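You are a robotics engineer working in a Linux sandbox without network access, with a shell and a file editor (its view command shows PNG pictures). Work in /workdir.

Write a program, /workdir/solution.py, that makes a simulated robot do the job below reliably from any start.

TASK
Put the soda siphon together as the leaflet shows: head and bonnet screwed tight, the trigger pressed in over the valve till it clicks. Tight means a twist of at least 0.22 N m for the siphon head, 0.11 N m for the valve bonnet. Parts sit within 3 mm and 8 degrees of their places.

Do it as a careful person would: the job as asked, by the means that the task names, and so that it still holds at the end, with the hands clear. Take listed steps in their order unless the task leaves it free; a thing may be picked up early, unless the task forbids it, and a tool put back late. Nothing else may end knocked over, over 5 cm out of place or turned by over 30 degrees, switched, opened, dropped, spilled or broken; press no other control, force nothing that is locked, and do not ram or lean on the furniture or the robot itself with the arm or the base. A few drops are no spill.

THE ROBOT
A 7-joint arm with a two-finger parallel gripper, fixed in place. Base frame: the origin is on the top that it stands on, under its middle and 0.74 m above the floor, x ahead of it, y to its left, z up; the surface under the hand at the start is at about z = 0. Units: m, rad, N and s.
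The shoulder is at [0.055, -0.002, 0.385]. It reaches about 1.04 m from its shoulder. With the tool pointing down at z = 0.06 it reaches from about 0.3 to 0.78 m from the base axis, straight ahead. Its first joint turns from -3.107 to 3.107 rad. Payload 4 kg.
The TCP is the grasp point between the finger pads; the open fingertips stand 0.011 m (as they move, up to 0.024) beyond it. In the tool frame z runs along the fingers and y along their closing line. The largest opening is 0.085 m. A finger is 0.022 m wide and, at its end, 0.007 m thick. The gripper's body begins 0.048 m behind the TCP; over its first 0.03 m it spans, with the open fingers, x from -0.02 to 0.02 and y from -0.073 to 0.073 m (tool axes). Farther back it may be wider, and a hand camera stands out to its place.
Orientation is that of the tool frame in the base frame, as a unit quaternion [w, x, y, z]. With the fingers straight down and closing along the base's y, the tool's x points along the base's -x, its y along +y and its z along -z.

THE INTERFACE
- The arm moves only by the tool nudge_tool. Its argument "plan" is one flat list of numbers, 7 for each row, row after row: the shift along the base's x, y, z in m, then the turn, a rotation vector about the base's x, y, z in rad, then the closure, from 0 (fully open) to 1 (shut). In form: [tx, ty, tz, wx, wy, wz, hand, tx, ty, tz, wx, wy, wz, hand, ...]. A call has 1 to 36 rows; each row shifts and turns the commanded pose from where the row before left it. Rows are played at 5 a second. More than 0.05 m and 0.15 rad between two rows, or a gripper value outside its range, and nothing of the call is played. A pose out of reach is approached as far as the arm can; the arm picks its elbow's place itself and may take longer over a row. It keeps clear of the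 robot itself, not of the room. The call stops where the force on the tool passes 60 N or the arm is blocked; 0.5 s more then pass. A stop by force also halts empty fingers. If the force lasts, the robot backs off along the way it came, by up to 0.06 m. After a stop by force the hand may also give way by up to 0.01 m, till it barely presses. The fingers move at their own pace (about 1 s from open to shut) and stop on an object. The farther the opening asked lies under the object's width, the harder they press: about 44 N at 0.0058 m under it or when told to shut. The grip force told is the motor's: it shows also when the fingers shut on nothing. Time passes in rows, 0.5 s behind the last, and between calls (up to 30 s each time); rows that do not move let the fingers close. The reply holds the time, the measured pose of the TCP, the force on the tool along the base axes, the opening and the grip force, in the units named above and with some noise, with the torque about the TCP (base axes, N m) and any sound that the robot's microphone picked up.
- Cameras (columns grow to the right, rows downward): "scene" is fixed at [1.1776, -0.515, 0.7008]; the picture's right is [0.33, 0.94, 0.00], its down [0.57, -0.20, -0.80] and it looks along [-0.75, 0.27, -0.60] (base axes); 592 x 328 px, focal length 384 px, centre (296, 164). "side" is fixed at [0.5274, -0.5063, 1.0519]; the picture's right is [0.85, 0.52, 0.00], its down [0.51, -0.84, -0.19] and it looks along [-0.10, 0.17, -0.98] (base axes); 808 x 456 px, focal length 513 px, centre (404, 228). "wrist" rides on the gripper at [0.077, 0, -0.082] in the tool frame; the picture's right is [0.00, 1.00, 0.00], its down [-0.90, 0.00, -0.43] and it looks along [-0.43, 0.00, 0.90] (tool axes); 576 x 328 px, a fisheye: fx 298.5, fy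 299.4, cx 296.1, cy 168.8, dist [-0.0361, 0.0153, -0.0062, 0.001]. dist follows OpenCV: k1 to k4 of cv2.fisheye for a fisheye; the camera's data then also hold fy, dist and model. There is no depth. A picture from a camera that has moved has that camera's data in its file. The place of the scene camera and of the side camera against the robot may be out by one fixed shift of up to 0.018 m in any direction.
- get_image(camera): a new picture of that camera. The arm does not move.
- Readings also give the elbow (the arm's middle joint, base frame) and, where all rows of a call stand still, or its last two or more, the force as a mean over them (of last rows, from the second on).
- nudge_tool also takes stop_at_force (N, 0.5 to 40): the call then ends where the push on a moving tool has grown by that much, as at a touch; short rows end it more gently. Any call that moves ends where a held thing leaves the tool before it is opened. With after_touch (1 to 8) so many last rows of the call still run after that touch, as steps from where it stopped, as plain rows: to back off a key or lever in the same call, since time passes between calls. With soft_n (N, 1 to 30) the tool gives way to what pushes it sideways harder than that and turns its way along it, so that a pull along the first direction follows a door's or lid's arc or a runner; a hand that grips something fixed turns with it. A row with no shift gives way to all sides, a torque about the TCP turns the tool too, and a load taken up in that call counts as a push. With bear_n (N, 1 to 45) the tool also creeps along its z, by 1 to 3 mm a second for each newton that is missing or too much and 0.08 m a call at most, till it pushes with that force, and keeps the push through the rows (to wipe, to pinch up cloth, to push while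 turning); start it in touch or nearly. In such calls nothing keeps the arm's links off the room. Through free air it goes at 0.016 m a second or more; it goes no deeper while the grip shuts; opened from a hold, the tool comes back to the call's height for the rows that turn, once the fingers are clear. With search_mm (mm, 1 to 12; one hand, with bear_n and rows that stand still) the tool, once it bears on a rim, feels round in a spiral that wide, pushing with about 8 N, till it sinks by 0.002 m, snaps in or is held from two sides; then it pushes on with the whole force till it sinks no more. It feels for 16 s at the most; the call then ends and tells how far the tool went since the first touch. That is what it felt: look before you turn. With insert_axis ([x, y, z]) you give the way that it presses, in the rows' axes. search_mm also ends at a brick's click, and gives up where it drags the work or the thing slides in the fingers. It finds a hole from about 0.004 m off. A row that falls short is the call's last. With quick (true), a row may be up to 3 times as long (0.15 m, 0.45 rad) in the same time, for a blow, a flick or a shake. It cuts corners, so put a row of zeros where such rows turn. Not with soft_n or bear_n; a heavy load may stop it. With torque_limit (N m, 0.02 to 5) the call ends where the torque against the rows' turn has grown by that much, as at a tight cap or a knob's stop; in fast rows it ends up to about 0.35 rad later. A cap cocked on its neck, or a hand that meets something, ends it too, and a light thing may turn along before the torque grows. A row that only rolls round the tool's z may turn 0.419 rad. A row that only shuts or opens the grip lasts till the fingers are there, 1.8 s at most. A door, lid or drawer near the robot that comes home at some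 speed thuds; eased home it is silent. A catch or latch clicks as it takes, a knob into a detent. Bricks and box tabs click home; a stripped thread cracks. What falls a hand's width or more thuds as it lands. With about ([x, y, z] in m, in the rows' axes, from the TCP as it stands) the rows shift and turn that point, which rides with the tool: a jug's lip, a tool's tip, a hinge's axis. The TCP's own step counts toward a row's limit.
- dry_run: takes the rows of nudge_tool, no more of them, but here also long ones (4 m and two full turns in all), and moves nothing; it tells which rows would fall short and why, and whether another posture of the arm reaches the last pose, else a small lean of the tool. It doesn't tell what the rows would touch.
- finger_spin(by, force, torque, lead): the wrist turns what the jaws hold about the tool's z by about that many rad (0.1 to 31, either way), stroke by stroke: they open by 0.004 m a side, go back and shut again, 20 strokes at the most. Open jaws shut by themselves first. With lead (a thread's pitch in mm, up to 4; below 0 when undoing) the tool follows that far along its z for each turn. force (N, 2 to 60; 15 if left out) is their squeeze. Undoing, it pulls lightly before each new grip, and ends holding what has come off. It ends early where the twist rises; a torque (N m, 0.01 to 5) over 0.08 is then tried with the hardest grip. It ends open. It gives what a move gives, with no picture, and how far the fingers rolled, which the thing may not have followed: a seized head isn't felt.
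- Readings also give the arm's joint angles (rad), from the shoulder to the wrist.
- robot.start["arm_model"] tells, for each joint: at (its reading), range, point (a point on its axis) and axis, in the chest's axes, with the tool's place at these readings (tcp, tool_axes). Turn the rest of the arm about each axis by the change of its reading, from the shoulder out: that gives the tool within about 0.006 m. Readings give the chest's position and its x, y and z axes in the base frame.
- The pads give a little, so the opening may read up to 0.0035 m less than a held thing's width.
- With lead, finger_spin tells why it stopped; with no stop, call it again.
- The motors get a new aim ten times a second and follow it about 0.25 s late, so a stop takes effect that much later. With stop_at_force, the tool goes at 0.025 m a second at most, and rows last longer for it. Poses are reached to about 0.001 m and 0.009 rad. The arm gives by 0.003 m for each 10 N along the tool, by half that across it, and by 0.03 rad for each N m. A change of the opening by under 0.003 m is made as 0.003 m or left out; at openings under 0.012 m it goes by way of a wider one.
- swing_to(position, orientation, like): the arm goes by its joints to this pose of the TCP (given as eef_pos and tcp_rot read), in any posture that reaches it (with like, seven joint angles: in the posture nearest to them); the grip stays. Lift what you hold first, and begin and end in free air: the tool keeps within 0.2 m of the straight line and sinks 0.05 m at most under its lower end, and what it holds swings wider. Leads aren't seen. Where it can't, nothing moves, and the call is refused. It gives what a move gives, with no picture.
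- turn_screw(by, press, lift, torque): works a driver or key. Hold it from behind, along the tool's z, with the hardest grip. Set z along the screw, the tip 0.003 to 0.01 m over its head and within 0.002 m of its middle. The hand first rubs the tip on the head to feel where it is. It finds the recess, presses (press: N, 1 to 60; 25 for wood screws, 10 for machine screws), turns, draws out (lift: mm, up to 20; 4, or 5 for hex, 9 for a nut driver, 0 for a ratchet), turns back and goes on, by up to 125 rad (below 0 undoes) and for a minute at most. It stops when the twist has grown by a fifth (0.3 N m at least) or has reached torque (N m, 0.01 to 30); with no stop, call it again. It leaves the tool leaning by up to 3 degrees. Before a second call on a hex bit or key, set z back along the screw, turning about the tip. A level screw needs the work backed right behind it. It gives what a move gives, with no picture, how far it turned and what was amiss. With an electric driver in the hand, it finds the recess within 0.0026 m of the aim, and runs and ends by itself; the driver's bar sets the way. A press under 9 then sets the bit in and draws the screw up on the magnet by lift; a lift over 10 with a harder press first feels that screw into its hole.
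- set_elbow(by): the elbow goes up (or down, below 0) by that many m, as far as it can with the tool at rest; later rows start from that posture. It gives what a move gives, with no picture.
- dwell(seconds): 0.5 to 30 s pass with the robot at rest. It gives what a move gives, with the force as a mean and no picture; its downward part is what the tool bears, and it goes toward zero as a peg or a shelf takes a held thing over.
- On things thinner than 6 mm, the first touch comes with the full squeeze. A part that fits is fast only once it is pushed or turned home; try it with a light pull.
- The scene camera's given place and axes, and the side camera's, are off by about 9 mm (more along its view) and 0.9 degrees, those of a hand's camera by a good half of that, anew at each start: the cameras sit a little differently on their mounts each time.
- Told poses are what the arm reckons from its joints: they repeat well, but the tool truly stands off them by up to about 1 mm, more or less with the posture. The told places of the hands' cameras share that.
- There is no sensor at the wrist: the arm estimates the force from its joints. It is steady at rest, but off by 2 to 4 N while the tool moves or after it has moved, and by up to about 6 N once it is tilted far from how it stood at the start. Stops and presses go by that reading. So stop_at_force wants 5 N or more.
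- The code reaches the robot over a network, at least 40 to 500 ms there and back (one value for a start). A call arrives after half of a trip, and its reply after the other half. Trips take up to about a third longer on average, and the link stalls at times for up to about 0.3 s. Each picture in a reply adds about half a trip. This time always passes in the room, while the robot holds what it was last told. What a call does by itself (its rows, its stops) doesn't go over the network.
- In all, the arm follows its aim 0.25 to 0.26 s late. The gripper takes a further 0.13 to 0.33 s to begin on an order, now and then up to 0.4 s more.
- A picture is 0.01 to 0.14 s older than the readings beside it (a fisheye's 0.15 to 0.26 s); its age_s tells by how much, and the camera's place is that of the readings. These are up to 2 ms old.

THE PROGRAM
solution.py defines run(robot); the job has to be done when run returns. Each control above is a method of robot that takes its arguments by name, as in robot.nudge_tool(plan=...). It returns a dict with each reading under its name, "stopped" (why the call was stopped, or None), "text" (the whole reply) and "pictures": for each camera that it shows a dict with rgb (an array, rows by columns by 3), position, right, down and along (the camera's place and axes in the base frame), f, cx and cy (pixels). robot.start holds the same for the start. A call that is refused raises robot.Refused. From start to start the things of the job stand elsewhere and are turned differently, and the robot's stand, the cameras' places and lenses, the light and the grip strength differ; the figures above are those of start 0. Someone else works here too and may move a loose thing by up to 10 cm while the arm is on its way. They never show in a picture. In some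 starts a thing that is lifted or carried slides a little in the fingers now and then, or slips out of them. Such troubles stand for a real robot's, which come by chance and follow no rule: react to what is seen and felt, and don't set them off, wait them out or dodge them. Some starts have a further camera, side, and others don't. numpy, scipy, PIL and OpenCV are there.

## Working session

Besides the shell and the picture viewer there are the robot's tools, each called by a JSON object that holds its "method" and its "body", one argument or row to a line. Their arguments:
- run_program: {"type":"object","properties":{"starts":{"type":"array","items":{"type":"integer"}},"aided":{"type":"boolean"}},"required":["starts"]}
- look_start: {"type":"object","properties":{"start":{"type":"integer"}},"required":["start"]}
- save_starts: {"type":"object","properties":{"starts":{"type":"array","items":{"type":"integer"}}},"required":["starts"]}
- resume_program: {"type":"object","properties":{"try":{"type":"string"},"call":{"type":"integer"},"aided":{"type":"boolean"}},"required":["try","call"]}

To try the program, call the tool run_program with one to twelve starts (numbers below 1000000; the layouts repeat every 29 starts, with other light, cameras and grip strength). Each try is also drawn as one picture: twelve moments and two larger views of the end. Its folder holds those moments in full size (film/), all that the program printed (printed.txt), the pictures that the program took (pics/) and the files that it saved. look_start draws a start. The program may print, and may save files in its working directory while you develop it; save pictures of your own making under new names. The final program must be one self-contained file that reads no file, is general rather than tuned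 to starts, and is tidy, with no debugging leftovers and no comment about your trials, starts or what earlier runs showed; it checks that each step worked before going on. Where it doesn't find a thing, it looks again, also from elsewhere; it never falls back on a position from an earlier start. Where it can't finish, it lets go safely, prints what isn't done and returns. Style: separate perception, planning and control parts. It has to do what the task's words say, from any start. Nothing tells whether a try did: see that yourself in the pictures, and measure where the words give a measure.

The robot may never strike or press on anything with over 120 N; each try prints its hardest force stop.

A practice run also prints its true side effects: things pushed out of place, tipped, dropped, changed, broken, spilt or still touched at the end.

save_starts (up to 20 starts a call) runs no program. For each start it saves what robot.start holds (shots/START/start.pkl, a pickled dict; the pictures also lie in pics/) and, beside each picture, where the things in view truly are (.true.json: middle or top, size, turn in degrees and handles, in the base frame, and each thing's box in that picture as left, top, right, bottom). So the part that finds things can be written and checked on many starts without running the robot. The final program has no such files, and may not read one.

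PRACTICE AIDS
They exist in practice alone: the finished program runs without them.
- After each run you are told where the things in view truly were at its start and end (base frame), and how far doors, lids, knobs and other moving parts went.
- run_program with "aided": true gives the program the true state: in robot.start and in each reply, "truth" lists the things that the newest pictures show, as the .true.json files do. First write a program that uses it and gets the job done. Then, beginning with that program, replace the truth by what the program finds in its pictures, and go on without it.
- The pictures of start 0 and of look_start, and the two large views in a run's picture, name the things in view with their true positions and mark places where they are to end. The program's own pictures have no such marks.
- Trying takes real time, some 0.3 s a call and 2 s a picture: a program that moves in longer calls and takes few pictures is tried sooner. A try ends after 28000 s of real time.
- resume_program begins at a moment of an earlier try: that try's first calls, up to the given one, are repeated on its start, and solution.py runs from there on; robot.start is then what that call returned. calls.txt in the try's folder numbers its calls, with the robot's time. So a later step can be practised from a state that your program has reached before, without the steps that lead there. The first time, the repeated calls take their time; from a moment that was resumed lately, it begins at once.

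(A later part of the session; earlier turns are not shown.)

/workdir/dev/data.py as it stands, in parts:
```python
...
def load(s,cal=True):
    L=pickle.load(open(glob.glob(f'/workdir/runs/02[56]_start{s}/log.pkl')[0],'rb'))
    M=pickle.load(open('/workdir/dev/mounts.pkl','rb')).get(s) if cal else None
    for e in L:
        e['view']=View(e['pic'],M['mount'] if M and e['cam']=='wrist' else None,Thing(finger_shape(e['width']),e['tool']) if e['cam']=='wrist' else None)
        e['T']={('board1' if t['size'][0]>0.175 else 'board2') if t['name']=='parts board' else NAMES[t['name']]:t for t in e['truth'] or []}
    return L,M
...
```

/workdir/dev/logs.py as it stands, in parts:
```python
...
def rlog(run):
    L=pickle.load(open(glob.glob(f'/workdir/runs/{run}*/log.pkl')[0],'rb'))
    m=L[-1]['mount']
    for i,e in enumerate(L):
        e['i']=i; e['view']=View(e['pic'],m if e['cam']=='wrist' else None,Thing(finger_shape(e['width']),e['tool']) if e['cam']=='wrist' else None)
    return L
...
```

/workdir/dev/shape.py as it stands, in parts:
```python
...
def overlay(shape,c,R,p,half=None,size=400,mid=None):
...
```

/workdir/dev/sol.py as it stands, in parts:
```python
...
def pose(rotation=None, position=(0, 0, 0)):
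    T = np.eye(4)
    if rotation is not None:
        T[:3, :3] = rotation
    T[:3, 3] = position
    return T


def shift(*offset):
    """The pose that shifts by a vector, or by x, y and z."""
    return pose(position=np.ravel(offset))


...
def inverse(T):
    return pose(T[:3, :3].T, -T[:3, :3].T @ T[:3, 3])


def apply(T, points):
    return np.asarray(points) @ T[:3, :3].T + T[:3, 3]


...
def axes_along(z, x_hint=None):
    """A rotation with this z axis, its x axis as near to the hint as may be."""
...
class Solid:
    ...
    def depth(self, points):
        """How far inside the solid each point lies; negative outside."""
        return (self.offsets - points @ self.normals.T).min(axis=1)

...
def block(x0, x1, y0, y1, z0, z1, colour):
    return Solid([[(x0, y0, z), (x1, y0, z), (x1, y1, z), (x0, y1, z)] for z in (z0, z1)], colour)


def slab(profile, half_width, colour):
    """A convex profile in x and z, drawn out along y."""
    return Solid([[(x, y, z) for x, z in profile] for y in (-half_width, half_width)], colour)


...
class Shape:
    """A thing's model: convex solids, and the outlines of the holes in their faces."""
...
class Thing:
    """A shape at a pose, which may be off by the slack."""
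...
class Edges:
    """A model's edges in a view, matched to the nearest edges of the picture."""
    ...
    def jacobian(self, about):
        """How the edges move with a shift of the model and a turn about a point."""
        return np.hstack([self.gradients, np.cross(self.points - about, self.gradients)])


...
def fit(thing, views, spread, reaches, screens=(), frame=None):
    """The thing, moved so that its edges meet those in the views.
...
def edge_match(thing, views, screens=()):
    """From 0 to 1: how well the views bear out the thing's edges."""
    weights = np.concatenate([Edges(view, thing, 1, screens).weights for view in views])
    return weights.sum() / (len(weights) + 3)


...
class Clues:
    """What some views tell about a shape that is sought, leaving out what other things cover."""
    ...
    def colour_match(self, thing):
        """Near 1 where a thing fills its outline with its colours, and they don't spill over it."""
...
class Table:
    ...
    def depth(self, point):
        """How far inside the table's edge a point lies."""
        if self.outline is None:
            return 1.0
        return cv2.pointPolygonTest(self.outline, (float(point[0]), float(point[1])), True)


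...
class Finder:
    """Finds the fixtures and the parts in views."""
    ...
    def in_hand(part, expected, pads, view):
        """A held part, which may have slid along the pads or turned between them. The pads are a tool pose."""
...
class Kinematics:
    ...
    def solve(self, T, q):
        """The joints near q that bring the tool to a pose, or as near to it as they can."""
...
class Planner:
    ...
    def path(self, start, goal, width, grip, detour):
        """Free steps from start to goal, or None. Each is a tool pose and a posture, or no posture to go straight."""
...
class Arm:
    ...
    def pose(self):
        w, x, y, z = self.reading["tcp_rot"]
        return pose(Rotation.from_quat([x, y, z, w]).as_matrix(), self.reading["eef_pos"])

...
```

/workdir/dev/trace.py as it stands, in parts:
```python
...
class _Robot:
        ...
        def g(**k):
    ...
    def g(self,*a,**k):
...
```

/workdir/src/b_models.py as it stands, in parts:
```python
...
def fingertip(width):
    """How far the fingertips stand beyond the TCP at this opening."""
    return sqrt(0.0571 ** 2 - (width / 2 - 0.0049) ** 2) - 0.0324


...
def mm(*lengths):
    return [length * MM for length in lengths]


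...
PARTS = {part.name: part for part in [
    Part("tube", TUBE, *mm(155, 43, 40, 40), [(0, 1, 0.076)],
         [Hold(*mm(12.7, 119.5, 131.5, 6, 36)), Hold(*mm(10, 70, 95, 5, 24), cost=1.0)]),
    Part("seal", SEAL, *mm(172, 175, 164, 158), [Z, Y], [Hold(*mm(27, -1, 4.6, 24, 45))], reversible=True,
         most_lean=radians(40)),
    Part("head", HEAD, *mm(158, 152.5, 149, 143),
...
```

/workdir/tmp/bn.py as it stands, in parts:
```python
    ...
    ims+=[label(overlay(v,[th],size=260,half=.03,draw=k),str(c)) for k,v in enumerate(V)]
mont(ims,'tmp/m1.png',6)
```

```bash
cd /workdir && sed -i "s|    n+=1|    if not glob.glob(d+'/log.pkl'): continue\n    n+=1|" tmp/dr.py && python tmp/dr.py 02 030 031 032 033 035 038 040 041 044; df -h /workdir | tail -1; grep -l "slipped" runs/0[23]*/printed.txt runs/04*/printed.txt | grep -v "^runs/039" | wc -l; ls -d runs/0[234]* | wc -l; cat dev/drops.py
```

```text
038_start56  tube    nudge at [ 142. -252.  213.] edge 233 -> [ 0. -1. 78.] 
040_start67  head    nudge at [ 490. -382.   66.] edge 103 -> [ 5. -8. 16.] 
040_start68  head    swing at [ 319. -399.  122.] edge 86 -> [-36. -66.  16.] 
040_start72  bonnet  swing at [ 599. -165.  176.] edge 220 -> [-42. -70.  11.] 
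040_start76  bonnet  nudge at [ 670. -348.   58.] edge 137 -> [  6. -20.  11.] 
040_start78  tube    swing at [ 399. -260.  310.] edge 225 -> [ 16. -77.  10.] 
040_start78  tube    swing at [ 407. -307.  158.] edge 178 -> [-9.  6. 19.] 
040_start78  tube    swing at [ 425. -284.  193.] edge 201 -> [-47.  17.  10.] 
041_start82  seal    swing at [ 479. -119.  188.] edge 266 -> [-3. -3.  3.] 
041_start82  seal    nudge at [ 551. -140.  191.] edge 244 -> [  8. -16. 218.] 
041_start82  seal    swing at [ 499. -263.  277.] edge 122 -> [-30. -79.   3.] 
041_start82  head    nudge at [ 817. -278.   70.] edge 105 -> [-1.  1. 16.] 
041_start82  head    nudge at [ 811. -295.   69.] edge 88 -> [ 6.  7. 16.] 
041_start82  stem    swing at [ 657. -189.  230.] edge 195 -> [-16.  55.   5.] 
041_start82  stem    nudge at [ 650. -241.   29.] edge 144 -> [-8. 10.  5.] 
041_start83  tube    nudge at [786. 154. 240.] edge 281 -> [ 3.  2. 78.] 
041_start84  head    nudge at [ 679. -245.   64.] edge 139 -> [24.  6. 16.] 
041_start84  bonnet  swing at [ 811. -273.  127.] edge 110 -> [ 37. -60.  11.] 
041_start88  spring  swing at [379. -75.  96.] edge 301 -> [19. -3. 12.] 
044_start100 head    swing at [ 565. -323.  267.] edge 162 -> [-153.  -55.   19.] 
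044_start101 stem    swing at [ 507. -208.  221.] edge 177 -> [ -4. -29.   5.] 
044_start92  bonnet  nudge at [ 440. -346.   58.] edge 39 -> [ 1. -1. 11.] 
044_start94  stem    swing at [ 255. -345.  178.] edge 303 -> [46. 26.  5.] 
044_start95  head    swing at [ 457. -369.  135.] edge 116 -> [ -821. -1171.  -722.] FLOOR
044_start99  bonnet  swing at [499. 224. 279.] edge 212 -> [-501.  246. -724.] FLOOR
76 tries
/dev/vda        252G  8.1G   74G  10% /
42
146


# ---- practice only: lets parts fall, to exercise the recovery ----
_DROPPED=set(); _RNG=[None]; _swing=Arm.swing
def _dropping_swing(self,T,like):
    if _RNG[0] is None: _RNG[0]=np.random.default_rng(int(self.robot.start['pictures']['scene']['rgb'].sum()))
    ok=_swing(self,T,like)
    if ok and self.grip and self.grip.part.name not in _DROPPED and _RNG[0].random()<{'head':.1,'tube':.12}.get(self.grip.part.name,.25):
        _DROPPED.add(self.grip.part.name); _p('INJECTED drop',self.grip.part.name,self.pose[:3,3]*1000)
        self.set_opening(self.grip.hold.width+12*MM)
    return ok
Arm.swing=_dropping_swing
_mount=Job.mount
def _going_on(self,part):
    try: _mount(self,part)
    except Setback as e:
        print('GAVE UP',part.name)
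        if part.name in('head','tube'): raise
Job.mount=_going_on
```

```bash
cd /workdir && cat tmp/logs.py dev/logs.py 2>/dev/null | head -80; cat src/c1_vision.py
```

```text
import sys,glob,pickle,json,time,os,copy; sys.path[:0]=['/workdir/tmp','/workdir/dev']
from data import *
ALL={**{n:p.shape for n,p in PARTS.items()},**FIXTURES,'stand':STAND}
def rlog(run):
    L=pickle.load(open(glob.glob(f'/workdir/runs/{run}*/log.pkl')[0],'rb'))
    m=L[-1]['mount']
    for i,e in enumerate(L):
        e['i']=i; e['view']=View(e['pic'],m if e['cam']=='wrist' else None,Thing(finger_shape(e['width']),e['tool']) if e['cam']=='wrist' else None)
    return L
def world_of(e):
    w=World(); w.unknown_below=0; w.things={n:Thing(ALL[n],T,s) for n,(T,s) in e['things'].items()}; return w
def label(im,t):
    cv2.putText(im,t,(3,14),0,0.45,(0,0,0),3); cv2.putText(im,t,(3,14),0,0.45,(255,255,255),1); return im
def raw(e): return label(e['pic']['rgb'][...,::-1].copy(),'%d c%d %s'%(e['i'],e['call'],e['tag']))


# ----------------------------------------------------------------------------------------------
# Perception
# ----------------------------------------------------------------------------------------------

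# Each colour's middle and spread against the table's: red over green, blue over green, lightness (logs).
COLOURS = {"table": ((0, 0, -0.08), (0.013, 0.05, 0.22)),
           "wood": ((0.15, 0.04, -0.33), (0.03, 0.06, 0.25)),
           "brass": ((0.01, -0.5, -0.45), (0.06, 0.15, 0.4)),
           "steel": ((0.02, 0.33, -0.35), (0.025, 0.1, 0.35)),
           "black": ((0.03, 0.32, -1.15), (0.035, 0.13, 0.3)),
           "white": ((0.025, 0.32, -0.05), (0.025, 0.08, 0.25)),
           "paper": ((0.02, 0.37, 0.05), (0.02, 0.06, 0.25)),
           "red": ((0.7, 0.22, -0.85), (0.12, 0.08, 0.25)),
           "blue": ((-0.34, 0.6, -0.67), (0.13, 0.13, 0.35)),
           "brown": ((0.25, 0.26, -1.1), (0.08, 0.12, 0.4))}


class View:
    """A picture and its camera. A hand camera's view also knows where the fingers were."""

    def __init__(self, picture, mount=None, fingers=None):
        self.rgb = picture["rgb"]
        self.focal = np.array([picture["f"], picture.get("fy", picture["f"])])
        self.centre = np.array([picture["cx"], picture["cy"]])
        self.bend = picture.get("dist")
        u, _, vt = np.linalg.svd(np.column_stack([picture["right"], picture["down"], picture["along"]]))
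        self.told = pose(u @ vt, picture["position"])
        self.fingers, self._evidence = fingers, {}
        self.set_mount(np.eye(4) if mount is None else mount)

    def set_mount(self, mount):
        """The mount is how the camera truly sits, seen from where it is told to be."""
        self.pose = self.told @ mount
        self.eye = self.pose[:3, 3]

    def _stretch(self, angle):
        return np.polyval([*self.bend[::-1], 1], angle ** 2)

    def project(self, points):
        local = (np.asarray(points) - self.eye) @ self.pose[:3, :3]
        if self.bend is None:
            return local[..., :2] / np.maximum(local[..., 2:], 1e-6) * self.focal + self.centre
        off_axis = np.hypot(local[..., 0], local[..., 1]) + 1e-12
        angle = np.minimum(np.arctan2(off_axis, local[..., 2]), 1.5)
        return local[..., :2] * (angle * self._stretch(angle) / off_axis)[..., None] * self.focal + self.centre

    def rays(self, pixels):
        flat = (np.asarray(pixels, float) - self.centre) / self.focal
        radius = np.linalg.norm(flat, axis=-1, keepdims=True) + 1e-12
        angle = np.arctan(radius) if self.bend is None else radius
        for _ in range(0 if self.bend is None else 5):
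            angle = radius / self._stretch(angle)
        return np.concatenate([flat * np.sin(angle) / radius, np.cos(angle)], axis=-1) @ self.pose[:3, :3].T

    def on_plane(self, pixels, height):
        rays = self.rays(pixels)
        return self.eye + rays * (height - self.eye[2]) / np.minimum(rays[..., 2:], -1e-3)

    def pixel_size(self, point):
        return np.linalg.norm(point - self.eye) / self.focal[0]

    def sample(self, image, pixels, interpolation=cv2.INTER_LINEAR):
        """An image's values at a 2-D array of pixel places; zero outside."""
        places = np.clip(pixels, -50, 2000).astype(np.float32)
        return cv2.remap(image, places[..., 0], places[..., 1], interpolation)

    def silhouette(self, solids, T, mask=None):
        mask = np.zeros(self.rgb.shape[:2], np.uint8) if mask is None else mask
        for solid in solids:
            corners = np.round(8 * np.clip(self.project(apply(T, solid.corners)), -2000, 2000)).astype(np.int32)
            cv2.fillConvexPoly(mask, cv2.convexHull(corners), 1, shift=3)
        return mask

    @cached_property
    def in_frame(self):
        """Where the picture shows anything: off its border and inside a fisheye's circle."""
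        rows, columns = np.indices(self.rgb.shape[:2])
        inside = np.zeros(rows.shape, bool)
        inside[4:-4, 4:-4] = True
        return inside & ((self.bend is None) | (np.hypot(columns - self.centre[0], rows - self.centre[1]) < 300))

    @cached_property
    def unblocked(self):
        """Where the picture shows the room and not the fingers."""
        if self.fingers is None:
            return self.in_frame.astype(np.uint8)
        fingers = cv2.dilate(self.silhouette(self.fingers.shape.solids, self.fingers.pose), np.ones((3, 3), np.uint8))
        return (self.in_frame & (fingers == 0)).astype(np.uint8)

    @cached_property
    def smooth(self):
        return cv2.GaussianBlur(np.sqrt(self.rgb.astype(np.float32) / 255), (0, 0), 0.6)

    def shows(self, points):
        return self.sample(self.unblocked, self.project(points)[None], cv2.INTER_NEAREST)[0] > 0

    @cached_property
    def hues(self):
        """The picture's colours against the table's, which is its commonest yellow."""
        logs = np.log(cv2.GaussianBlur(self.rgb.astype(np.float32), (0, 0), 0.8) + 10)
        blue = logs[..., 2] - logs[..., 1]
        hues = np.dstack([logs[..., 0] - logs[..., 1] + 0.3 * blue, blue, logs[..., 1]])
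        yellow = hues[(np.abs(hues[..., 0]) < 0.17) & (blue < -0.2) & (blue > -0.75) & (hues[..., 2] > 4.3)]
        table = np.array([-0.02, -0.45, 5.2], np.float32)
        if len(yellow) > 500:
            counts, bins = np.histogram(yellow[:, 0], 34)
            table = np.median(yellow[np.abs(yellow[:, 0] - bins[counts.argmax()]) < 0.03], axis=0)
        hues -= table
        hues[..., 0] -= 0.3 * np.minimum(hues[..., 1] + 0.6, 0)
        hues[..., 1] = np.maximum(hues[..., 1], -0.6)
        return hues

    def likelihood(self, colour):
        middle, spread = np.float32(COLOURS[colour])
        return -2.5 * np.log1p(np.square((self.hues - middle) / spread) / 4).sum(axis=2) - np.log(spread).sum()

    def evidence(self, colour):
        """For each pixel, from -1 to 1: whether it has this colour rather than a top's or some other."""
        if colour not in self._evidence:
            rivals = [self.likelihood(other) for other in ("table", "wood") if other != colour]
            evidence = np.tanh((self.likelihood(colour) - np.maximum(np.max(rivals, axis=0), 0.5)) / 2)
            if colour in ("brass", "steel", "white", "paper"):
                glare = (self.rgb[..., :2].min(axis=2) > 245) & (rivals[0] < 3)
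                evidence[glare] = np.maximum(evidence[glare], 0.3)
            self._evidence[colour] = evidence
        return self._evidence[colour]


class Edges:
    """A model's edges in a view, matched to the nearest edges of the picture."""

    def __init__(self, view, thing, reach, screens=()):
        """The reach is in pixels. Screens are other things that may stand in front."""
        T = thing.pose
        step = max(1 * MM, 2.5 * view.pixel_size(thing.middle))
        points, along = thing.shape.outline(apply(inverse(T), view.eye), step)
        points, along = apply(T, points), along @ T[:3, :3].T
        if len(points):
            seen = view.shows(points)
            for screen in screens:
                seen &= ~screen.hides(points, view.eye)
            points, along = points[seen], along[seen]
        self.points = points
        self.offsets, self.weights, self.gradients = np.zeros(0), np.zeros(0), np.zeros((0, 3))
        if len(points):
            self._match(view, along, reach)

    def _match(self, view, along, reach):
        pixels = view.project(self.points)
        across = unit(view.project(self.points + 0.1 * MM * along) - pixels)[:, ::-1] * [1, -1]
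        tries = np.arange(-3 * reach - 1, 3 * reach + 1.01, 0.5)
        one, other = (view.sample(view.smooth, pixels[:, None] + (tries[:, None] + side) * across[:, None],
                                  cv2.INTER_CUBIC) for side in (0.7, -0.7))
        contrast = np.linalg.norm(one - other, axis=2)
        peak = np.zeros(contrast.shape, bool)
        peak[:, 1:-1] = (contrast[:, 1:-1] >= contrast[:, :-2]) & (contrast[:, 1:-1] > contrast[:, 2:])
        merit = peak * contrast ** 2 / (contrast ** 2 + 0.05 ** 2) * np.exp(-0.5 * (tries / reach) ** 2)
        row, best = np.arange(len(pixels)), merit.argmax(axis=1).clip(1, len(tries) - 2)
        before, at, after = (contrast[row, best + k] for k in (-1, 0, 1))
        between = np.clip((before - after) / np.minimum(before - 2 * at + after, -1e-6), -1, 1)
        self.offsets, self.weights = tries[best] + 0.25 * between, merit[row, best]
        # How far, in pixels, an edge moves across itself for each metre that its point moves.
        self.gradients = np.stack([np.sum((view.project(self.points + 1e-5 * axis) - pixels) * across, axis=1)
                                   for axis in (X, Y, Z)], axis=1) / 1e-5

    def jacobian(self, about):
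        """How the edges move with a shift of the model and a turn about a point."""
        return np.hstack([self.gradients, np.cross(self.points - about, self.gradients)])


def nudged(T, step, about):
    return shift(step[:3]) @ turned(T, step[3:], about)


def fit(thing, views, spread, reaches, screens=(), frame=None):
    """The thing, moved so that its edges meet those in the views.

    The spread tells how far its pose may be off: three shifts and three turns, in the frame
    if one is given, else along the base's axes and about the thing's middle.
    """
    frame = shift(thing.middle) if frame is None else frame
    basis, about = np.kron(np.eye(2), frame[:3, :3]) * spread, frame[:3, 3]
    moved, so_far = thing, np.zeros(6)
    for reach in reaches:
        found = [Edges(view, moved, reach, screens) for view in views]
        J = np.vstack([edges.jacobian(about + basis[:3] @ so_far) for edges in found]) @ basis
        offsets = np.concatenate([edges.offsets for edges in found])
        weights = np.concatenate([edges.weights / max(1, edges.weights.sum() / 40) for edges in found]) / reach ** 2
        so_far += np.linalg.solve(J.T @ (J * weights[:, None]) + np.eye(6), J.T @ (weights * offsets) - so_far)
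        moved = Thing(thing.shape, nudged(thing.pose, basis @ so_far, about), thing.slack)
    return moved


def edge_match(thing, views, screens=()):
    """From 0 to 1: how well the views bear out the thing's edges."""
    weights = np.concatenate([Edges(view, thing, 1, screens).weights for view in views])
    return weights.sum() / (len(weights) + 3)


def outline_contrast(shape, T, poses, view):
    """From 0 to 1, for each of some poses near T: how much of the shape's outline runs along edges of a view."""
    points, along = shape.outline(apply(inverse(T), view.eye), max(1 * MM, shape.radius / 20))
    seen = view.shows(apply(T, points))
    if not seen.any():
        return np.zeros(len(poses))
    pixels, ahead = (view.project(ends[seen] @ np.swapaxes(poses[:, :3, :3], 1, 2) + poses[:, None, :3, 3])
                     for ends in (points, points + 0.1 * MM * along))
    across = unit(ahead - pixels)[..., ::-1] * [1.5, -1.5]
    one, other = (view.sample(view.smooth, pixels + side * across) for side in (1, -1))
    contrast = np.linalg.norm(one - other, axis=2)
    shown = view.sample(view.unblocked, pixels, cv2.INTER_NEAREST)
    edginess = shown * contrast ** 2 / (contrast ** 2 + 0.08 ** 2)
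    return edginess.sum(axis=1) / (0.8 * shown.sum(axis=1) + 0.2 * seen.sum() + 3)


def calibrate(things, views, mount, reaches):
    """Finds how the hand camera sits, and moves some things that stand on the table to their true places."""
    spread = np.concatenate([[6 * MM] * 3 + [0.012] * 3] + [[0.01, 0.01, 0, 0, 0, 0.1]] * len(things))
    for reach in reaches:
        normal, pull = np.zeros((len(spread), len(spread))), np.zeros(len(spread))
        for view in views:
            view.set_mount(mount)
            for k, thing in enumerate(things, 1):
                edges = Edges(view, thing, reach, [other for other in things if other is not thing])
                J = np.zeros((len(edges.points), len(spread)))
                J[:, :6] = -edges.jacobian(view.eye) @ np.kron(np.eye(2), view.pose[:3, :3])
                J[:, 6 * k:6 * k + 6] = edges.jacobian(thing.middle)
                weights = edges.weights / max(1, edges.weights.sum() / 40) / reach ** 2
                normal += J.T @ (J * weights[:, None])
                pull += J.T @ (weights * edges.offsets)
        pull[:6] -= np.r_[mount[:3, 3], rotvec_between(np.eye(4), mount)] / spread[:6] ** 2
        step = spread * np.linalg.solve(normal * np.outer(spread, spread) + np.eye(len(spread)), spread * pull)
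        mount = mount @ nudged(np.eye(4), step[:6], np.zeros(3))
        for k, thing in enumerate(things, 1):
            thing.pose = nudged(thing.pose, step[6 * k:6 * k + 6], thing.middle)
    for view in views:
        view.set_mount(mount)
    return mount
```

```bash
cd /workdir && cat > tmp/h5.py <<'E'
import sys; sys.path[:0]=['dev','tmp']
from logs import *
np.set_printoptions(precision=1,suppress=True,linewidth=200)
L=rlog('044_start91'); ims=[]
for call in (374,423,471,518,566):
    e=[e for e in L if e['call']==call][0]; v=e['view']; p=PARTS['trigger']; exp=e['tool']@inverse(e['grip'][1]); pads=e['tool']@shift(0,0,fingertip(e['width'])-.006)
    sight = pose(axes_along(apply(exp, p.shape.middle) - v.eye, pads[:3, 0]), pads[:3, 3])
    near=fit(Thing(p.shape,exp),[v],np.r_[mm(1, 0.3, 0.35), 0.015, 0.04, 0.015],(4,3,2,1.5,1,1),frame=sight)
    got=Finder.in_hand(p,exp,pads,v); cl=Clues(p.shape,[v])
    print(call,[('%.2f %.2f'%(edge_match(t,[v]),cl.colour_match(t)),(t.middle-e['T']['trigger']['centre'])*1e3) for t in (Thing(p.shape,exp),near,got)])
    ims.append(np.vstack([overlay(v,[t],size=340,half=.05) for t in (Thing(p.shape,exp),near,got)]))
cv2.imwrite('tmp/m1.png',np.hstack(ims))
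E
python tmp/h5.py
```

```text
374 [('0.40 0.49', array([ 1.2, -0.7, -0.3])), ('0.50 0.52', array([ 1.6, -0.6,  0.7])), ('0.62 0.63', array([ 1.9, -0.9,  5.5]))]
423 [('0.32 0.57', array([2.2, 0.2, 0.1])), ('0.44 0.61', array([ 2.4, -0.5,  1.6])), ('0.59 0.62', array([ 2.3, -0.1,  5.4]))]
471 [('0.30 0.69', array([ 1.5,  0.1, -1. ])), ('0.44 0.68', array([ 1.7, -0.3, -0.1])), ('0.60 0.74', array([1.2, 0.1, 2.6]))]
518 [('0.40 0.61', array([ 2.2, -1.5,  4.8])), ('0.57 0.62', array([ 4.1, -3. ,  5.8])), ('0.57 0.62', array([ 4.1, -3. ,  5.8]))]
566 [('0.34 0.63', array([ 2. , -1.1,  0.1])), ('0.49 0.63', array([ 2.3, -1.4,  2. ])), ('0.49 0.63', array([ 2.3, -1.4,  2. ]))]
```

View /workdir/tmp/m1.png

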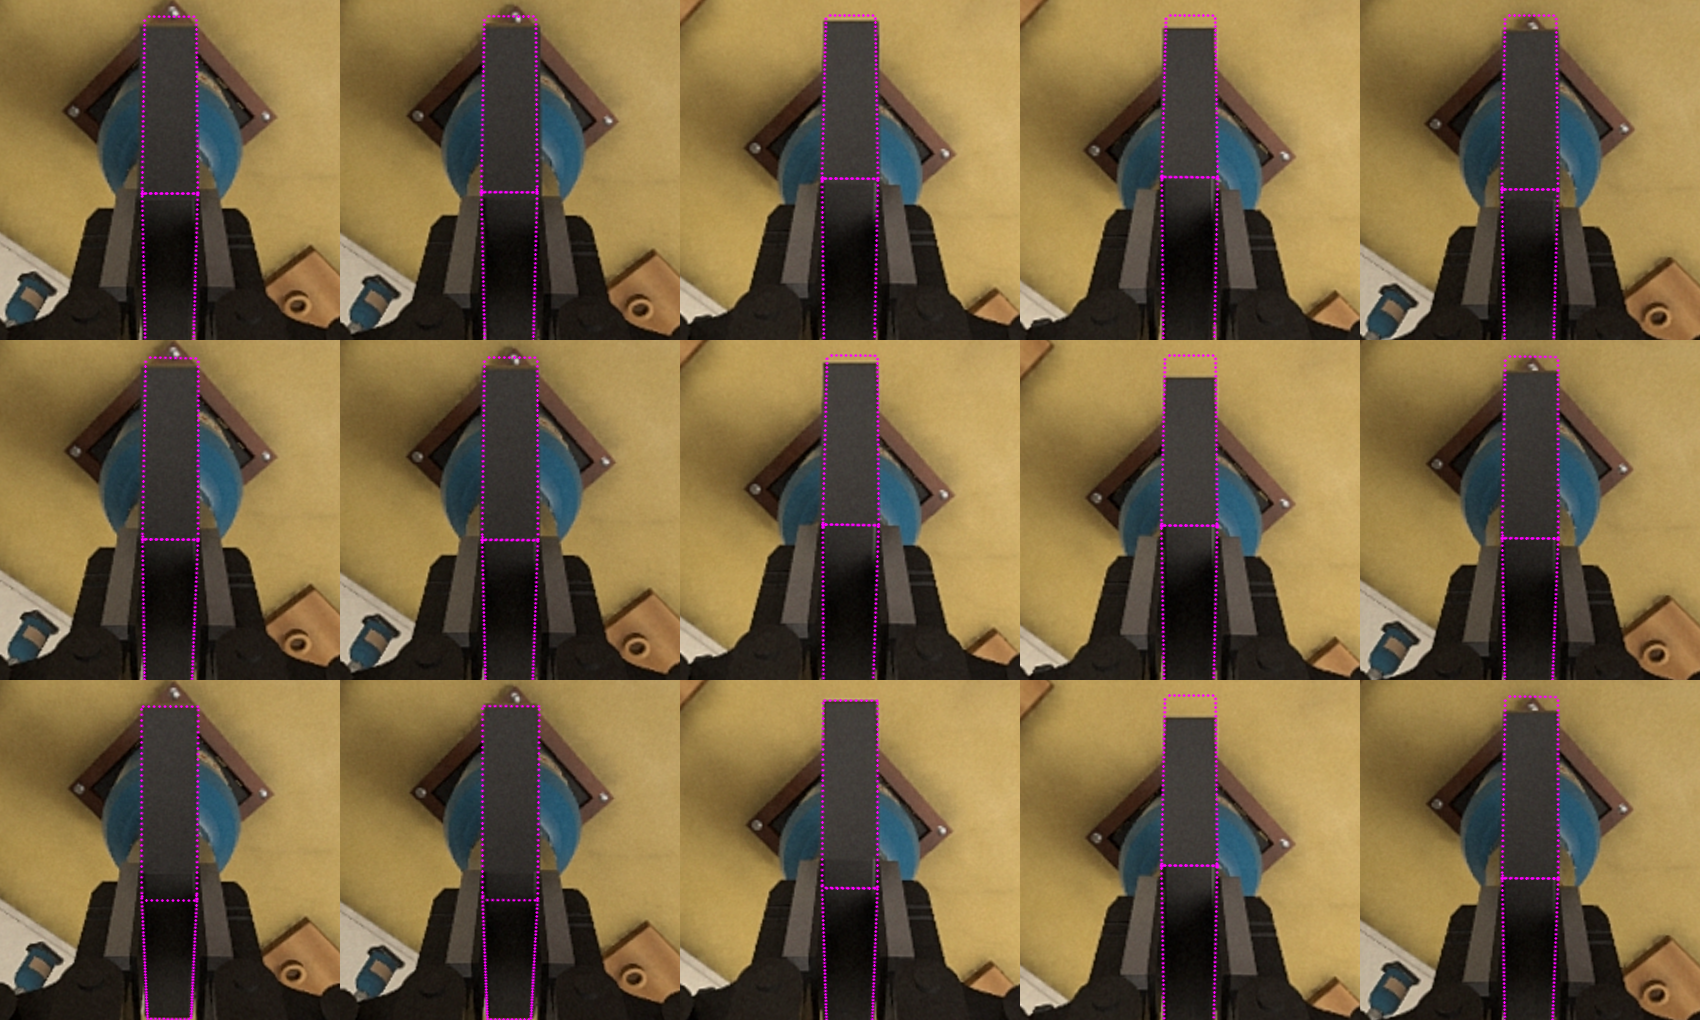

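```bash
cd /workdir && sed -n '/^class Solid/,$p' src/a_geometry.py
```

```text
class Solid:
    """A convex solid through two or more like polygons, drawn in mm."""

    def __init__(self, rings, colour):
        self.rings, self.colour = np.asarray(rings, float) * MM, colour
        self.vertices = v = self.rings.reshape(-1, 3)
        n, sides = self.rings.shape[1], len(v) - self.rings.shape[1]
        every = np.arange(len(v))
        following = every - every % n + (every + 1) % n
        i, j = every[:sides], following[:sides]
        caps = [np.cross(ring[n // 3] - ring[0], ring[2 * n // 3] - ring[0]) for ring in self.rings[[0, -1]]]
        normals = unit(np.vstack([np.cross(v[j + n] - v[i], v[i + n] - v[j]), *caps]))
        on_face = np.vstack([v[:sides], v[0], v[-1]])
        self.normals = normals * np.sign(np.sum(normals * (on_face - v.mean(0)), axis=1))[:, None]
        self.offsets = np.sum(self.normals * on_face, axis=1)
        # Each edge is its two vertices and its two faces.
        below, above = np.where(every < n, sides, every - n), np.where(every < sides, every, sides + 1)
        self.edges = np.vstack([np.c_[j, j + n, i, j], np.c_[every, following, below, above]])
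        self.sharp = np.sum(self.normals[self.edges[:, 2]] * self.normals[self.edges[:, 3]], axis=1) < 0.7

    @cached_property
    def corners(self):
        """The vertices, and points along the edges, which a fisheye draws bent."""
        starts, ends = self.vertices[self.edges[:, 0]], self.vertices[self.edges[:, 1]]
        long = np.linalg.norm(ends - starts, axis=1) > 25 * MM
        return np.vstack([self.vertices, *np.linspace(starts[long], ends[long], 9)[1:-1]])

    def span(self, origins, directions):
        """Where along each ray it enters and leaves the solid; a miss enters after it leaves."""
        rate = directions @ self.normals.T
        t = (self.offsets - 0.1 * MM - origins @ self.normals.T) / np.where(np.abs(rate) < 1e-12, 1e-12, rate)
        return np.where(rate < 0, t, -np.inf).max(axis=1), np.where(rate >= 0, t, np.inf).min(axis=1)

    def depth(self, points):
        """How far inside the solid each point lies; negative outside."""
        return (self.offsets - points @ self.normals.T).min(axis=1)

    def surface(self, spacing):
        """Points on the surface, about this far apart."""
        def between(p, q):
            return np.linspace(p, q, int(np.linalg.norm(q - p, axis=-1).max() / spacing) + 2)

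        rims = np.concatenate([between(self.rings[:, i - 1], self.rings[:, i]) for i in range(self.rings.shape[1])])
        middles = [np.broadcast_to(ring.mean(0), rims[:, 0].shape) for ring in self.rings[[0, -1]]]
        bands = [middles[0], *rims.swapaxes(0, 1), middles[1]]
        points = np.concatenate([between(p, q).reshape(-1, 3) for p, q in zip(bands, bands[1:])])
        return points[np.unique(np.round(points / (0.8 * spacing)), axis=0, return_index=True)[1]]


def unit_polygon(sides):
    """A polygon that is on average as wide as the unit circle."""
    return np.array([heading(a) for a in circle(sides)]) * (1 + 1.65 / sides ** 2)


def lathe(profile, colour, x=0):
    """A turned solid about an upright axis, from pairs of height and radius."""
    return Solid([radius * unit_polygon(24) + [x, 0, z] for z, radius in profile], colour)


def drum(z0, z1, radius, colour, x=0):
    return lathe([(z0, radius), (z1, radius)], colour, x)


def rod(start, end, radius, colour):
    rim = radius * unit_polygon(12) @ axes_along(np.subtract(end, start)).T
    return Solid([start + rim, end + rim], colour)


def block(x0, x1, y0, y1, z0, z1, colour):
    return Solid([[(x0, y0, z), (x1, y0, z), (x1, y1, z), (x0, y1, z)] for z in (z0, z1)], colour)


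def slab(profile, half_width, colour):
    """A convex profile in x and z, drawn out along y."""
    return Solid([[(x, y, z) for x, z in profile] for y in (-half_width, half_width)], colour)


def round_mouth(z, radius, facing=1, x=0):
    return (radius * unit_polygon(24) + [x, 0, z]) * MM, facing * Z


def square_mouth(z, half, x=0):
    return np.array([(x + u * half, v * half, z) for u, v in ((-1, -1), (1, -1), (1, 1), (-1, 1))]) * MM, Z


class Shape:
    """A thing's model: convex solids, and the outlines of the holes in their faces."""

    def __init__(self, solids, mouths=(), spacing=3 * MM, shine=0.0):
        """The shine tells how far the colours may fall short, as the thing mirrors or shows what is round it."""
        self.solids, self.mouths, self.spacing, self.shine = list(solids), mouths, spacing, shine
        self.vertices = np.vstack([solid.vertices for solid in solids])
        self.middle = (self.vertices.min(0) + self.vertices.max(0)) / 2
        self.half = np.ptp(self.vertices, axis=0) / 2
        self.radius = np.linalg.norm(self.vertices - self.middle, axis=1).max()

    @cached_property
    def points(self):
        points = np.vstack([solid.surface(self.spacing) for solid in self.solids])
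        return points[np.max([solid.depth(points) for solid in self.solids], axis=0) < 0.5 * MM]

    @cached_property
    def samples(self):
        """For each colour, a few evenly spread points a little under the surface."""
        chosen = [self.points[0]]
        gaps = np.full(len(self.points), np.inf)
        for _ in range(60):
            gaps = np.minimum(gaps, np.linalg.norm(self.points - chosen[-1], axis=1))
            chosen.append(self.points[gaps.argmax()])
        samples = {}
        for point in chosen:
            solid = max(self.solids, key=lambda solid: solid.depth(point[None])[0])
            inward = solid.vertices.mean(axis=0) - point
            samples.setdefault(solid.colour, []).append(point + 0.12 * inward + 1 * MM * unit(inward))
        return {colour: np.array(points) for colour, points in samples.items()}

    def resting(self, up):
        """Its pose on a level top, with this direction of its own pointing up and its bulk over the origin."""
        T = turned(np.eye(4), rotvec_onto(unit(up), Z))
        return shift(*-apply(T, self.points.mean(axis=0))[:2], -self.lowest(T)) @ T

    def reversed(self, T):
        """Its pose after it has been turned end for end on the spot."""
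        return T @ shift(2 * self.middle) @ turn(X, pi)

    def hides(self, points, eye):
        """Which points the shape hides from the eye."""
        directions = unit(eye - points)
        hidden = np.zeros(len(points), bool)
        for solid in self.solids:
            near, far = solid.span(points, directions)
            hidden |= (near < far) & (far > 0)
        return hidden

    def depths(self, eye, rays):
        """How far from the eye each ray meets the shape; infinitely far if it misses."""
        spans = [solid.span(eye, rays) for solid in self.solids]
        return np.min([np.where((near < far) & (near > 0), near, np.inf) for near, far in spans], axis=0)

    def seen_edges(self, eye):
        """The ends of the edges that are turned to the eye: sharp ones, mouths and the silhouette."""
        starts, ends = [], []
        for solid in self.solids:
            facing = solid.normals @ eye > solid.offsets
            one, other = facing[solid.edges[:, 2]], facing[solid.edges[:, 3]]
            seen = solid.edges[(one != other) | (solid.sharp & one)]
            starts.append(solid.vertices[seen[:, 0]])
            ends.append(solid.vertices[seen[:, 1]])
        for rim, normal in self.mouths:
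            if (eye - rim[0]) @ normal > 0:
                starts.append(rim)
                ends.append(np.roll(rim, 1, axis=0))
        return np.vstack(starts), np.vstack(ends)

    def outline(self, eye, step):
        """Points on the edges that the eye sees, and the edges' directions there."""
        starts, ends = self.seen_edges(eye)
        spans = ends - starts
        lengths = np.linalg.norm(spans, axis=1)
        marks = np.arange(step / 2, lengths.sum(), step)
        edge = np.searchsorted(np.cumsum(lengths), marks)
        part = 1 - (np.cumsum(lengths)[edge] - marks) / lengths[edge]
        points = starts[edge] + part[:, None] * spans[edge]
        seen = ~self.hides(points, eye)
        return points[seen], unit(spans[edge])[seen]

    def lowest(self, T):
        return apply(T, self.vertices)[:, 2].min()


@dataclass(eq=False)
class Thing:
    """A shape at a pose, which may be off by the slack."""
    shape: Shape
    pose: np.ndarray
    slack: float = 1 * MM

    @property
    def middle(self):
        return apply(self.pose, self.shape.middle)

    def is_near(self, eye, rays):
        """Whether any of the rays may meet the thing."""
        return np.any(np.linalg.norm(np.cross(rays, self.middle - eye), axis=1) < self.shape.radius)

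    def hides(self, points, eye):
        """Which points the thing hides from the eye."""
        if not self.is_near(eye, unit(points - eye)):
            return np.zeros(len(points), bool)
        back = inverse(self.pose)
        return self.shape.hides(apply(back, points), apply(back, eye))

    def depths(self, eye, rays):
        return self.shape.depths(apply(inverse(self.pose), eye), rays @ self.pose[:3, :3])
```

```bash
cd /workdir && cat > tmp/tm.py <<'E'
import sys; sys.path[:0]=['dev','tmp']
from logs import *
G=[]
for d in sorted(glob.glob('runs/044_start*')+glob.glob('runs/041_start8[0-5]')):
    run=d.split('/')[1]; L=rlog(run); 
    t=[e['T']['trigger'] for e in L if 'trigger' in e['T']]
    print(run,{k:v for k,v in t[0].items() if k in('size','yaw','tilt')},{k:v for k,v in t[-1].items() if k in('size','yaw','tilt')},[round(e['width']*1e3,1) for e in L if e['grip'] and e['grip'][0]=='trigger'][:1])
    for e in L:
        if e['tag']=='confirm:trigger' and 'trigger' in e['things']:
            vs=[x for x in L[e['i']-2:e['i']+1]]
            if all('trigger' in x['T'] and x['T']['trigger']['centre']==e['T'].get('trigger',{}).get('centre') for x in vs):
                G.append((run,'lying',e['things']['trigger'][0],[x['view'] for x in vs],e['T']['trigger']))
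    H=[e for e in L if e['grip'] and e['grip'][0]=='trigger' and e['tag']=='insert']
    if H and 'trigger' in H[-1]['T']: e=H[-1]; G.append((run,'held',e['tool']@inverse(e['grip'][1]),[e['view']],e['T']['trigger']))
    I=[e for e in L[-2:] if e['tag']=='inspect:trigger' and 'trigger' in e['things']]
    if len(I)==2: G.append((run,'home',I[-1]['things']['trigger'][0],[x['view'] for x in I],I[-1]['T']['trigger']))
pickle.dump(G,open('tmp/tg.pkl','wb')); print(len(G))
E
python tmp/tm.py
```

```text
041_start80 {'size': [0.084, 0.014, 0.055], 'yaw': 89.0, 'tilt': 90} {'size': [0.084, 0.014, 0.055], 'yaw': 147.0, 'tilt': 0} [8.1]
041_start81 {'size': [0.084, 0.014, 0.055], 'yaw': 92.0, 'tilt': 90} {'size': [0.084, 0.014, 0.055], 'yaw': 155.0, 'tilt': 0} [8.2]
041_start82 {'size': [0.084, 0.014, 0.055], 'yaw': 74.0, 'tilt': 90} {'size': [0.084, 0.014, 0.055], 'yaw': 157.0, 'tilt': 0} [8.0]
041_start83 {'size': [0.084, 0.014, 0.055], 'yaw': -151.0, 'tilt': 90} {'size': [0.084, 0.014, 0.055], 'yaw': 28.0, 'tilt': 0} [8.0]
041_start84 {'size': [0.084, 0.014, 0.055], 'yaw': -53.0, 'tilt': 90} {'size': [0.084, 0.014, 0.055], 'yaw': 153.0, 'tilt': 0} [8.1]
041_start85 {'size': [0.084, 0.014, 0.055], 'yaw': 34.0, 'tilt': 90} {'size': [0.084, 0.014, 0.055], 'yaw': 144.0, 'tilt': 0} [8.0]
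044_start100 {'size': [0.084, 0.014, 0.055], 'yaw': -92.0, 'tilt': 90} {'size': [0.084, 0.014, 0.055], 'yaw': 152.0, 'tilt': 0} [8.1]
044_start101 {'size': [0.084, 0.014, 0.055], 'yaw': -173.0, 'tilt': 86} {'size': [0.084, 0.014, 0.055], 'yaw': 152.0, 'tilt': 0} [7.6]
044_start90 {'size': [0.084, 0.014, 0.055], 'yaw': -1.0, 'tilt': 90} {'size': [0.084, 0.014, 0.055], 'yaw': 14.0, 'tilt': 0} [7.6]
044_start91 {'size': [0.084, 0.014, 0.055], 'yaw': 140.0, 'tilt': 90} {'size': [0.084, 0.014, 0.055], 'yaw': 137.0, 'tilt': 0} [8.8]
044_start92 {'size': [0.084, 0.014, 0.055], 'yaw': -140.0, 'tilt': 90} {'size': [0.084, 0.014, 0.055], 'yaw': 148.0, 'tilt': 0} [7.5]
044_start93 {'size': [0.084, 0.014, 0.055], 'yaw': -165.0, 'tilt': 90} {'size': [0.084, 0.014, 0.055], 'yaw': 15.0, 'tilt': 0} [7.6]
044_start94 {'size': [0.084, 0.014, 0.055], 'yaw': 26.0, 'tilt': 90} {'size': [0.084, 0.014, 0.055], 'yaw': 91.0, 'tilt': 0} [7.6]
044_start95 {'size': [0.084, 0.014, 0.055], 'yaw': 50.0, 'tilt': 90} {'size': [0.084, 0.014, 0.055], 'yaw': 50.0, 'tilt': 90} []
044_start96 {'size': [0.084, 0.014, 0.055], 'yaw': 123.0, 'tilt': 90} {'size': [0.084, 0.014, 0.055], 'yaw': 140.0, 'tilt': 0} [7.6]
044_start97 {'size': [0.084, 0.014, 0.055], 'yaw': 160.0, 'tilt': 90} {'size': [0.084, 0.014, 0.055], 'yaw': 141.0, 'tilt': 0} [7.6]
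044_start98 {'size': [0.084, 0.014, 0.055], 'yaw': -111.0, 'tilt': 90} {'size': [0.084, 0.014, 0.055], 'yaw': 159.0, 'tilt': 0} [7.6]
044_start99 {'size': [0.084, 0.014, 0.055], 'yaw': -13.0, 'tilt': 90} {'size': [0.084, 0.014, 0.055], 'yaw': -13.0, 'tilt': 90} []
56
```

```bash
cd /workdir && cat > tmp/tm2.py <<'E'
import sys; sys.path[:0]=['dev','tmp']
from logs import *
np.set_printoptions(precision=2,suppress=True,linewidth=200)
G=pickle.load(open('tmp/tg.pkl','rb'))
names='px py x0 x1 z0 z1 hw hx hz ang len th hw2'.split()
p=np.array([4,4,-8.8,38.4,46.1,55,7,-6.85,51.6,31.4,43,7.6,7.])
def prof(p):
    px,py,x0,x1,z0,z1,hw,hx,hz,ang,ln,th,hw2=p; a=np.radians(ang); d=np.array([-cos(a),-sin(a)]); n=np.array([-sin(a),cos(a)])*th/2; r=np.array([hx,hz])
    return np.array([r+n,r-n,r+ln*d-n,r+ln*d+n])
def make(p):
    px,py,x0,x1,z0,z1,hw,hx,hz,ang,ln,th,hw2=p
    return Shape([block(-px,px,-py,py,0,z0,'black'),block(x0,x1,-hw,hw,z0,z1,'black'),slab(prof(p),hw2,'black')])
poses=[g[2] for g in G]
def pointmove(sh,sh2,pts):
    # displacement of outline points: trilinear weights within their own solid
    out=np.zeros_like(pts); which=np.argmax([s.depth(pts) for s in sh.solids],axis=0)
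    for k,(s,s2) in enumerate(zip(sh.solids,sh2.solids)):
        A=np.linalg.lstsq(np.c_[s.vertices,np.ones(8)],s2.vertices-s.vertices,rcond=None)[0]
        out[which==k]=np.c_[pts[which==k],np.ones((which==k).sum())]@A
    return out
for it,reach in enumerate((3,2.5,2,2,1.5,1.5,1.2,1,1,1)):
    sh=make(p); alts=[make(p+np.eye(len(p))[i]*.1) for i in range(len(p))]; N=np.eye(len(p))*1.; b=np.zeros(len(p)); sc={}
    for gi,(run,kind,_,vs,tr) in enumerate(G):
        spread=np.array([2e-3,2e-3,2e-3,.03,.03,.03]) if kind!='held' else np.array([.5e-3]*3+[.03]*3)
        t=fit(Thing(sh,poses[gi]),vs,spread,(reach,reach)); poses[gi]=t.pose
        J=[];o=[];w=[]
        for v in vs:
            e=Edges(v,t,reach); loc=apply(inverse(t.pose),e.points)
            if not len(loc): continue
            Jp=np.stack([np.sum((pointmove(sh,a,loc)@t.pose[:3,:3].T)*e.gradients,axis=1)/.1 for a in alts],1)
            J.append(np.c_[Jp,e.jacobian(t.middle)*spread]); o.append(e.offsets); w.append(e.weights)
        J=np.vstack(J);o=np.concatenate(o);w=np.concatenate(w); H=J.T@(J*w[:,None]); g=J.T@(w*o); n=len(p); H[n:,n:]+=np.eye(6)
        K=H[:n,n:]@np.linalg.inv(H[n:,n:]); N+=H[:n,:n]-K@H[n:,:n]; b+=g[:n]-K@g[n:]
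        sc.setdefault(kind,[]).append([edge_match(t,vs),*((t.middle-tr['centre'])@t.pose[:3,:3]*1e3)])
    p=p+np.linalg.solve(N,b); print(p,{k:np.mean(v,0) for k,v in sc.items()},flush=True)
print(dict(zip(names,p.round(2))),prof(p),make(p).half*2e3)
print('home z',np.round([T[2,3]*1e3 for T,g in zip(poses,G) if g[1]=='home'],1))
E
OMP_NUM_THREADS=1 python tmp/tm2.py
```

```text
[ 3.87  3.46 -8.93 38.43 46.   54.32  6.63 -6.99 51.4  31.7  43.18  7.54  6.95] {'lying': array([ 0.64, -0.64, -0.21,  0.06]), 'held': array([ 0.56, -0.63, -0.56,  0.11]), 'home': array([ 0.61, -0.6 , -0.31,  0.55])}
[ 3.84  3.39 -8.4  38.46 46.17 54.18  6.62 -6.94 51.39 31.69 43.29  7.57  6.92] {'lying': array([ 0.71, -0.66, -0.04,  0.16]), 'held': array([ 0.69, -0.73, -0.56, -0.01]), 'home': array([ 0.69, -0.58, -0.31,  0.67])}
[ 3.83  3.39 -8.89 38.45 46.25 54.2   6.62 -6.94 51.41 31.7  43.23  7.56  6.91] {'lying': array([ 0.71, -0.68, -0.01,  0.21]), 'held': array([ 0.7 , -0.74, -0.53,  0.07]), 'home': array([ 0.68, -0.59, -0.3 ,  0.75])}
[ 3.82  3.41 -8.33 38.44 46.24 54.16  6.62 -6.91 51.4  31.65 43.2   7.57  6.91] {'lying': array([ 0.72, -0.64, -0.  ,  0.19]), 'held': array([ 0.72, -0.69, -0.52,  0.09]), 'home': array([ 0.69, -0.54, -0.3 ,  0.75])}
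[ 3.82  3.42 -8.8  38.43 46.26 54.17  6.62 -6.92 51.41 31.64 43.11  7.56  6.91] {'lying': array([ 0.71, -0.64, -0.01,  0.21]), 'held': array([ 0.72, -0.67, -0.51,  0.14]), 'home': array([ 0.69, -0.56, -0.31,  0.76])}
[ 3.81  3.43 -8.89 38.43 46.25 54.15  6.63 -6.91 51.41 31.61 43.03  7.56  6.91] {'lying': array([ 0.72, -0.59, -0.02,  0.21]), 'held': array([ 0.74, -0.62, -0.5 ,  0.14]), 'home': array([ 0.7 , -0.5 , -0.32,  0.77])}
[ 3.81  3.43 -8.91 38.42 46.27 54.15  6.63 -6.91 51.41 31.58 42.9   7.56  6.91] {'lying': array([ 0.72, -0.55, -0.02,  0.22]), 'held': array([ 0.73, -0.58, -0.5 ,  0.16]), 'home': array([ 0.7 , -0.47, -0.31,  0.77])}
[ 3.81  3.44 -8.82 38.42 46.28 54.15  6.64 -6.9  51.41 31.55 42.74  7.55  6.91] {'lying': array([ 0.72, -0.5 , -0.03,  0.22]), 'held': array([ 0.74, -0.53, -0.5 ,  0.16]), 'home': array([ 0.7 , -0.41, -0.3 ,  0.76])}
[ 3.8   3.44 -8.87 38.42 46.3  54.15  6.64 -6.89 51.42 31.52 42.64  7.56  6.9 ] {'lying': array([ 0.72, -0.45, -0.03,  0.22]), 'held': array([ 0.74, -0.47, -0.5 ,  0.16]), 'home': array([ 0.7 , -0.36, -0.3 ,  0.76])}
[ 3.8   3.44 -8.92 38.42 46.3  54.15  6.64 -6.89 51.41 31.49 42.57  7.56  6.9 ] {'lying': array([ 0.72, -0.41, -0.03,  0.22]), 'held': array([ 0.74, -0.43, -0.49,  0.17]), 'home': array([ 0.7 , -0.32, -0.3 ,  0.76])}
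{'px': np.float64(3.8), 'py': np.float64(3.44), 'x0': np.float64(-8.92), 'x1': np.float64(38.42), 'z0': np.float64(46.3), 'z1': np.float64(54.15), 'hw': np.float64(6.64), 'hx': np.float64(-6.89), 'hz': np.float64(51.41), 'ang': np.float64(31.49), 'len': np.float64(42.57), 'th': np.float64(7.56), 'hw2': np.float64(6.9)} [[ -8.87  54.63]
 [ -4.92  48.19]
 [-41.22  25.95]
 [-45.17  32.39]] [83.59 13.81 54.63]
home z [179.9 179.8 178.9 179.1 178.7 179.4 179.1 179.5 178.5 180.4 179.7 179.9 180.  179.3 179.3 179.4]
```

```bash
cd /workdir && sed -i 's/^p=np.array.*/p=np.array([3.8,3.44,-8.9,38.42,46.3,54.15,6.64,-6.89,51.41,31.45,41.8,7.56,6.9])/; s/enumerate((3,2.5,2,2,1.5,1.5,1.2,1,1,1))/enumerate((2,1.5,1,1,1,.8,.8,.8,.8,.8))/' tmp/tm2.py && cat >> tmp/tm2.py <<'E'
sh=make(p); ims=[overlay(g[3][-1],[Thing(sh,T)],size=430,half=.05) for T,g in zip(poses,G) if g[1]=='held'][4:16]
cv2.imwrite('tmp/m1.png',np.vstack([np.hstack(ims[i:i+4]) for i in (0,4)]))
E
OMP_NUM_THREADS=1 python tmp/tm2.py | tail -9 | cut -c1-260
```

```text
[ 3.8   3.43 -9.08 38.41 46.26 54.13  6.65 -6.89 51.4  31.45 42.41  7.55  6.9 ] {'lying': array([ 0.72, -0.34, -0.02,  0.21]), 'held': array([ 0.74, -0.37, -0.44,  0.2 ]), 'home': array([ 0.71, -0.28, -0.3 ,  0.72])}
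[ 3.8   3.43 -9.07 38.41 46.24 54.11  6.65 -6.89 51.38 31.45 42.4   7.55  6.9 ] {'lying': array([ 0.72, -0.33, -0.02,  0.21]), 'held': array([ 0.74, -0.36, -0.43,  0.2 ]), 'home': array([ 0.7 , -0.27, -0.29,  0.72])}
[ 3.8   3.43 -9.01 38.42 46.23 54.1   6.65 -6.89 51.37 31.44 42.39  7.55  6.9 ] {'lying': array([ 0.72, -0.33, -0.03,  0.22]), 'held': array([ 0.74, -0.37, -0.43,  0.21]), 'home': array([ 0.7 , -0.27, -0.29,  0.72])}
[ 3.8   3.43 -9.09 38.42 46.22 54.09  6.65 -6.9  51.35 31.43 42.38  7.55  6.9 ] {'lying': array([ 0.72, -0.32, -0.02,  0.22]), 'held': array([ 0.74, -0.36, -0.42,  0.21]), 'home': array([ 0.71, -0.26, -0.29,  0.73])}
{'px': np.float64(3.8), 'py': np.float64(3.43), 'x0': np.float64(-9.09), 'x1': np.float64(38.42), 'z0': np.float64(46.22), 'z1': np.float64(54.09), 'hw': np.float64(6.65), 'hx': np.float64(-6.9), 'hz': np.float64(51.35), 'ang': np.float64(31.43), 'len': np.flo
 [ -4.93  48.13]
 [-41.08  26.03]
 [-45.02  32.48]] [83.45 13.8  54.58]
home z [179.9 179.6 178.8 179.2 178.7 179.3 179.1 179.5 178.6 180.4 179.7 179.9 180.1 179.3 179.4 179.5]
```

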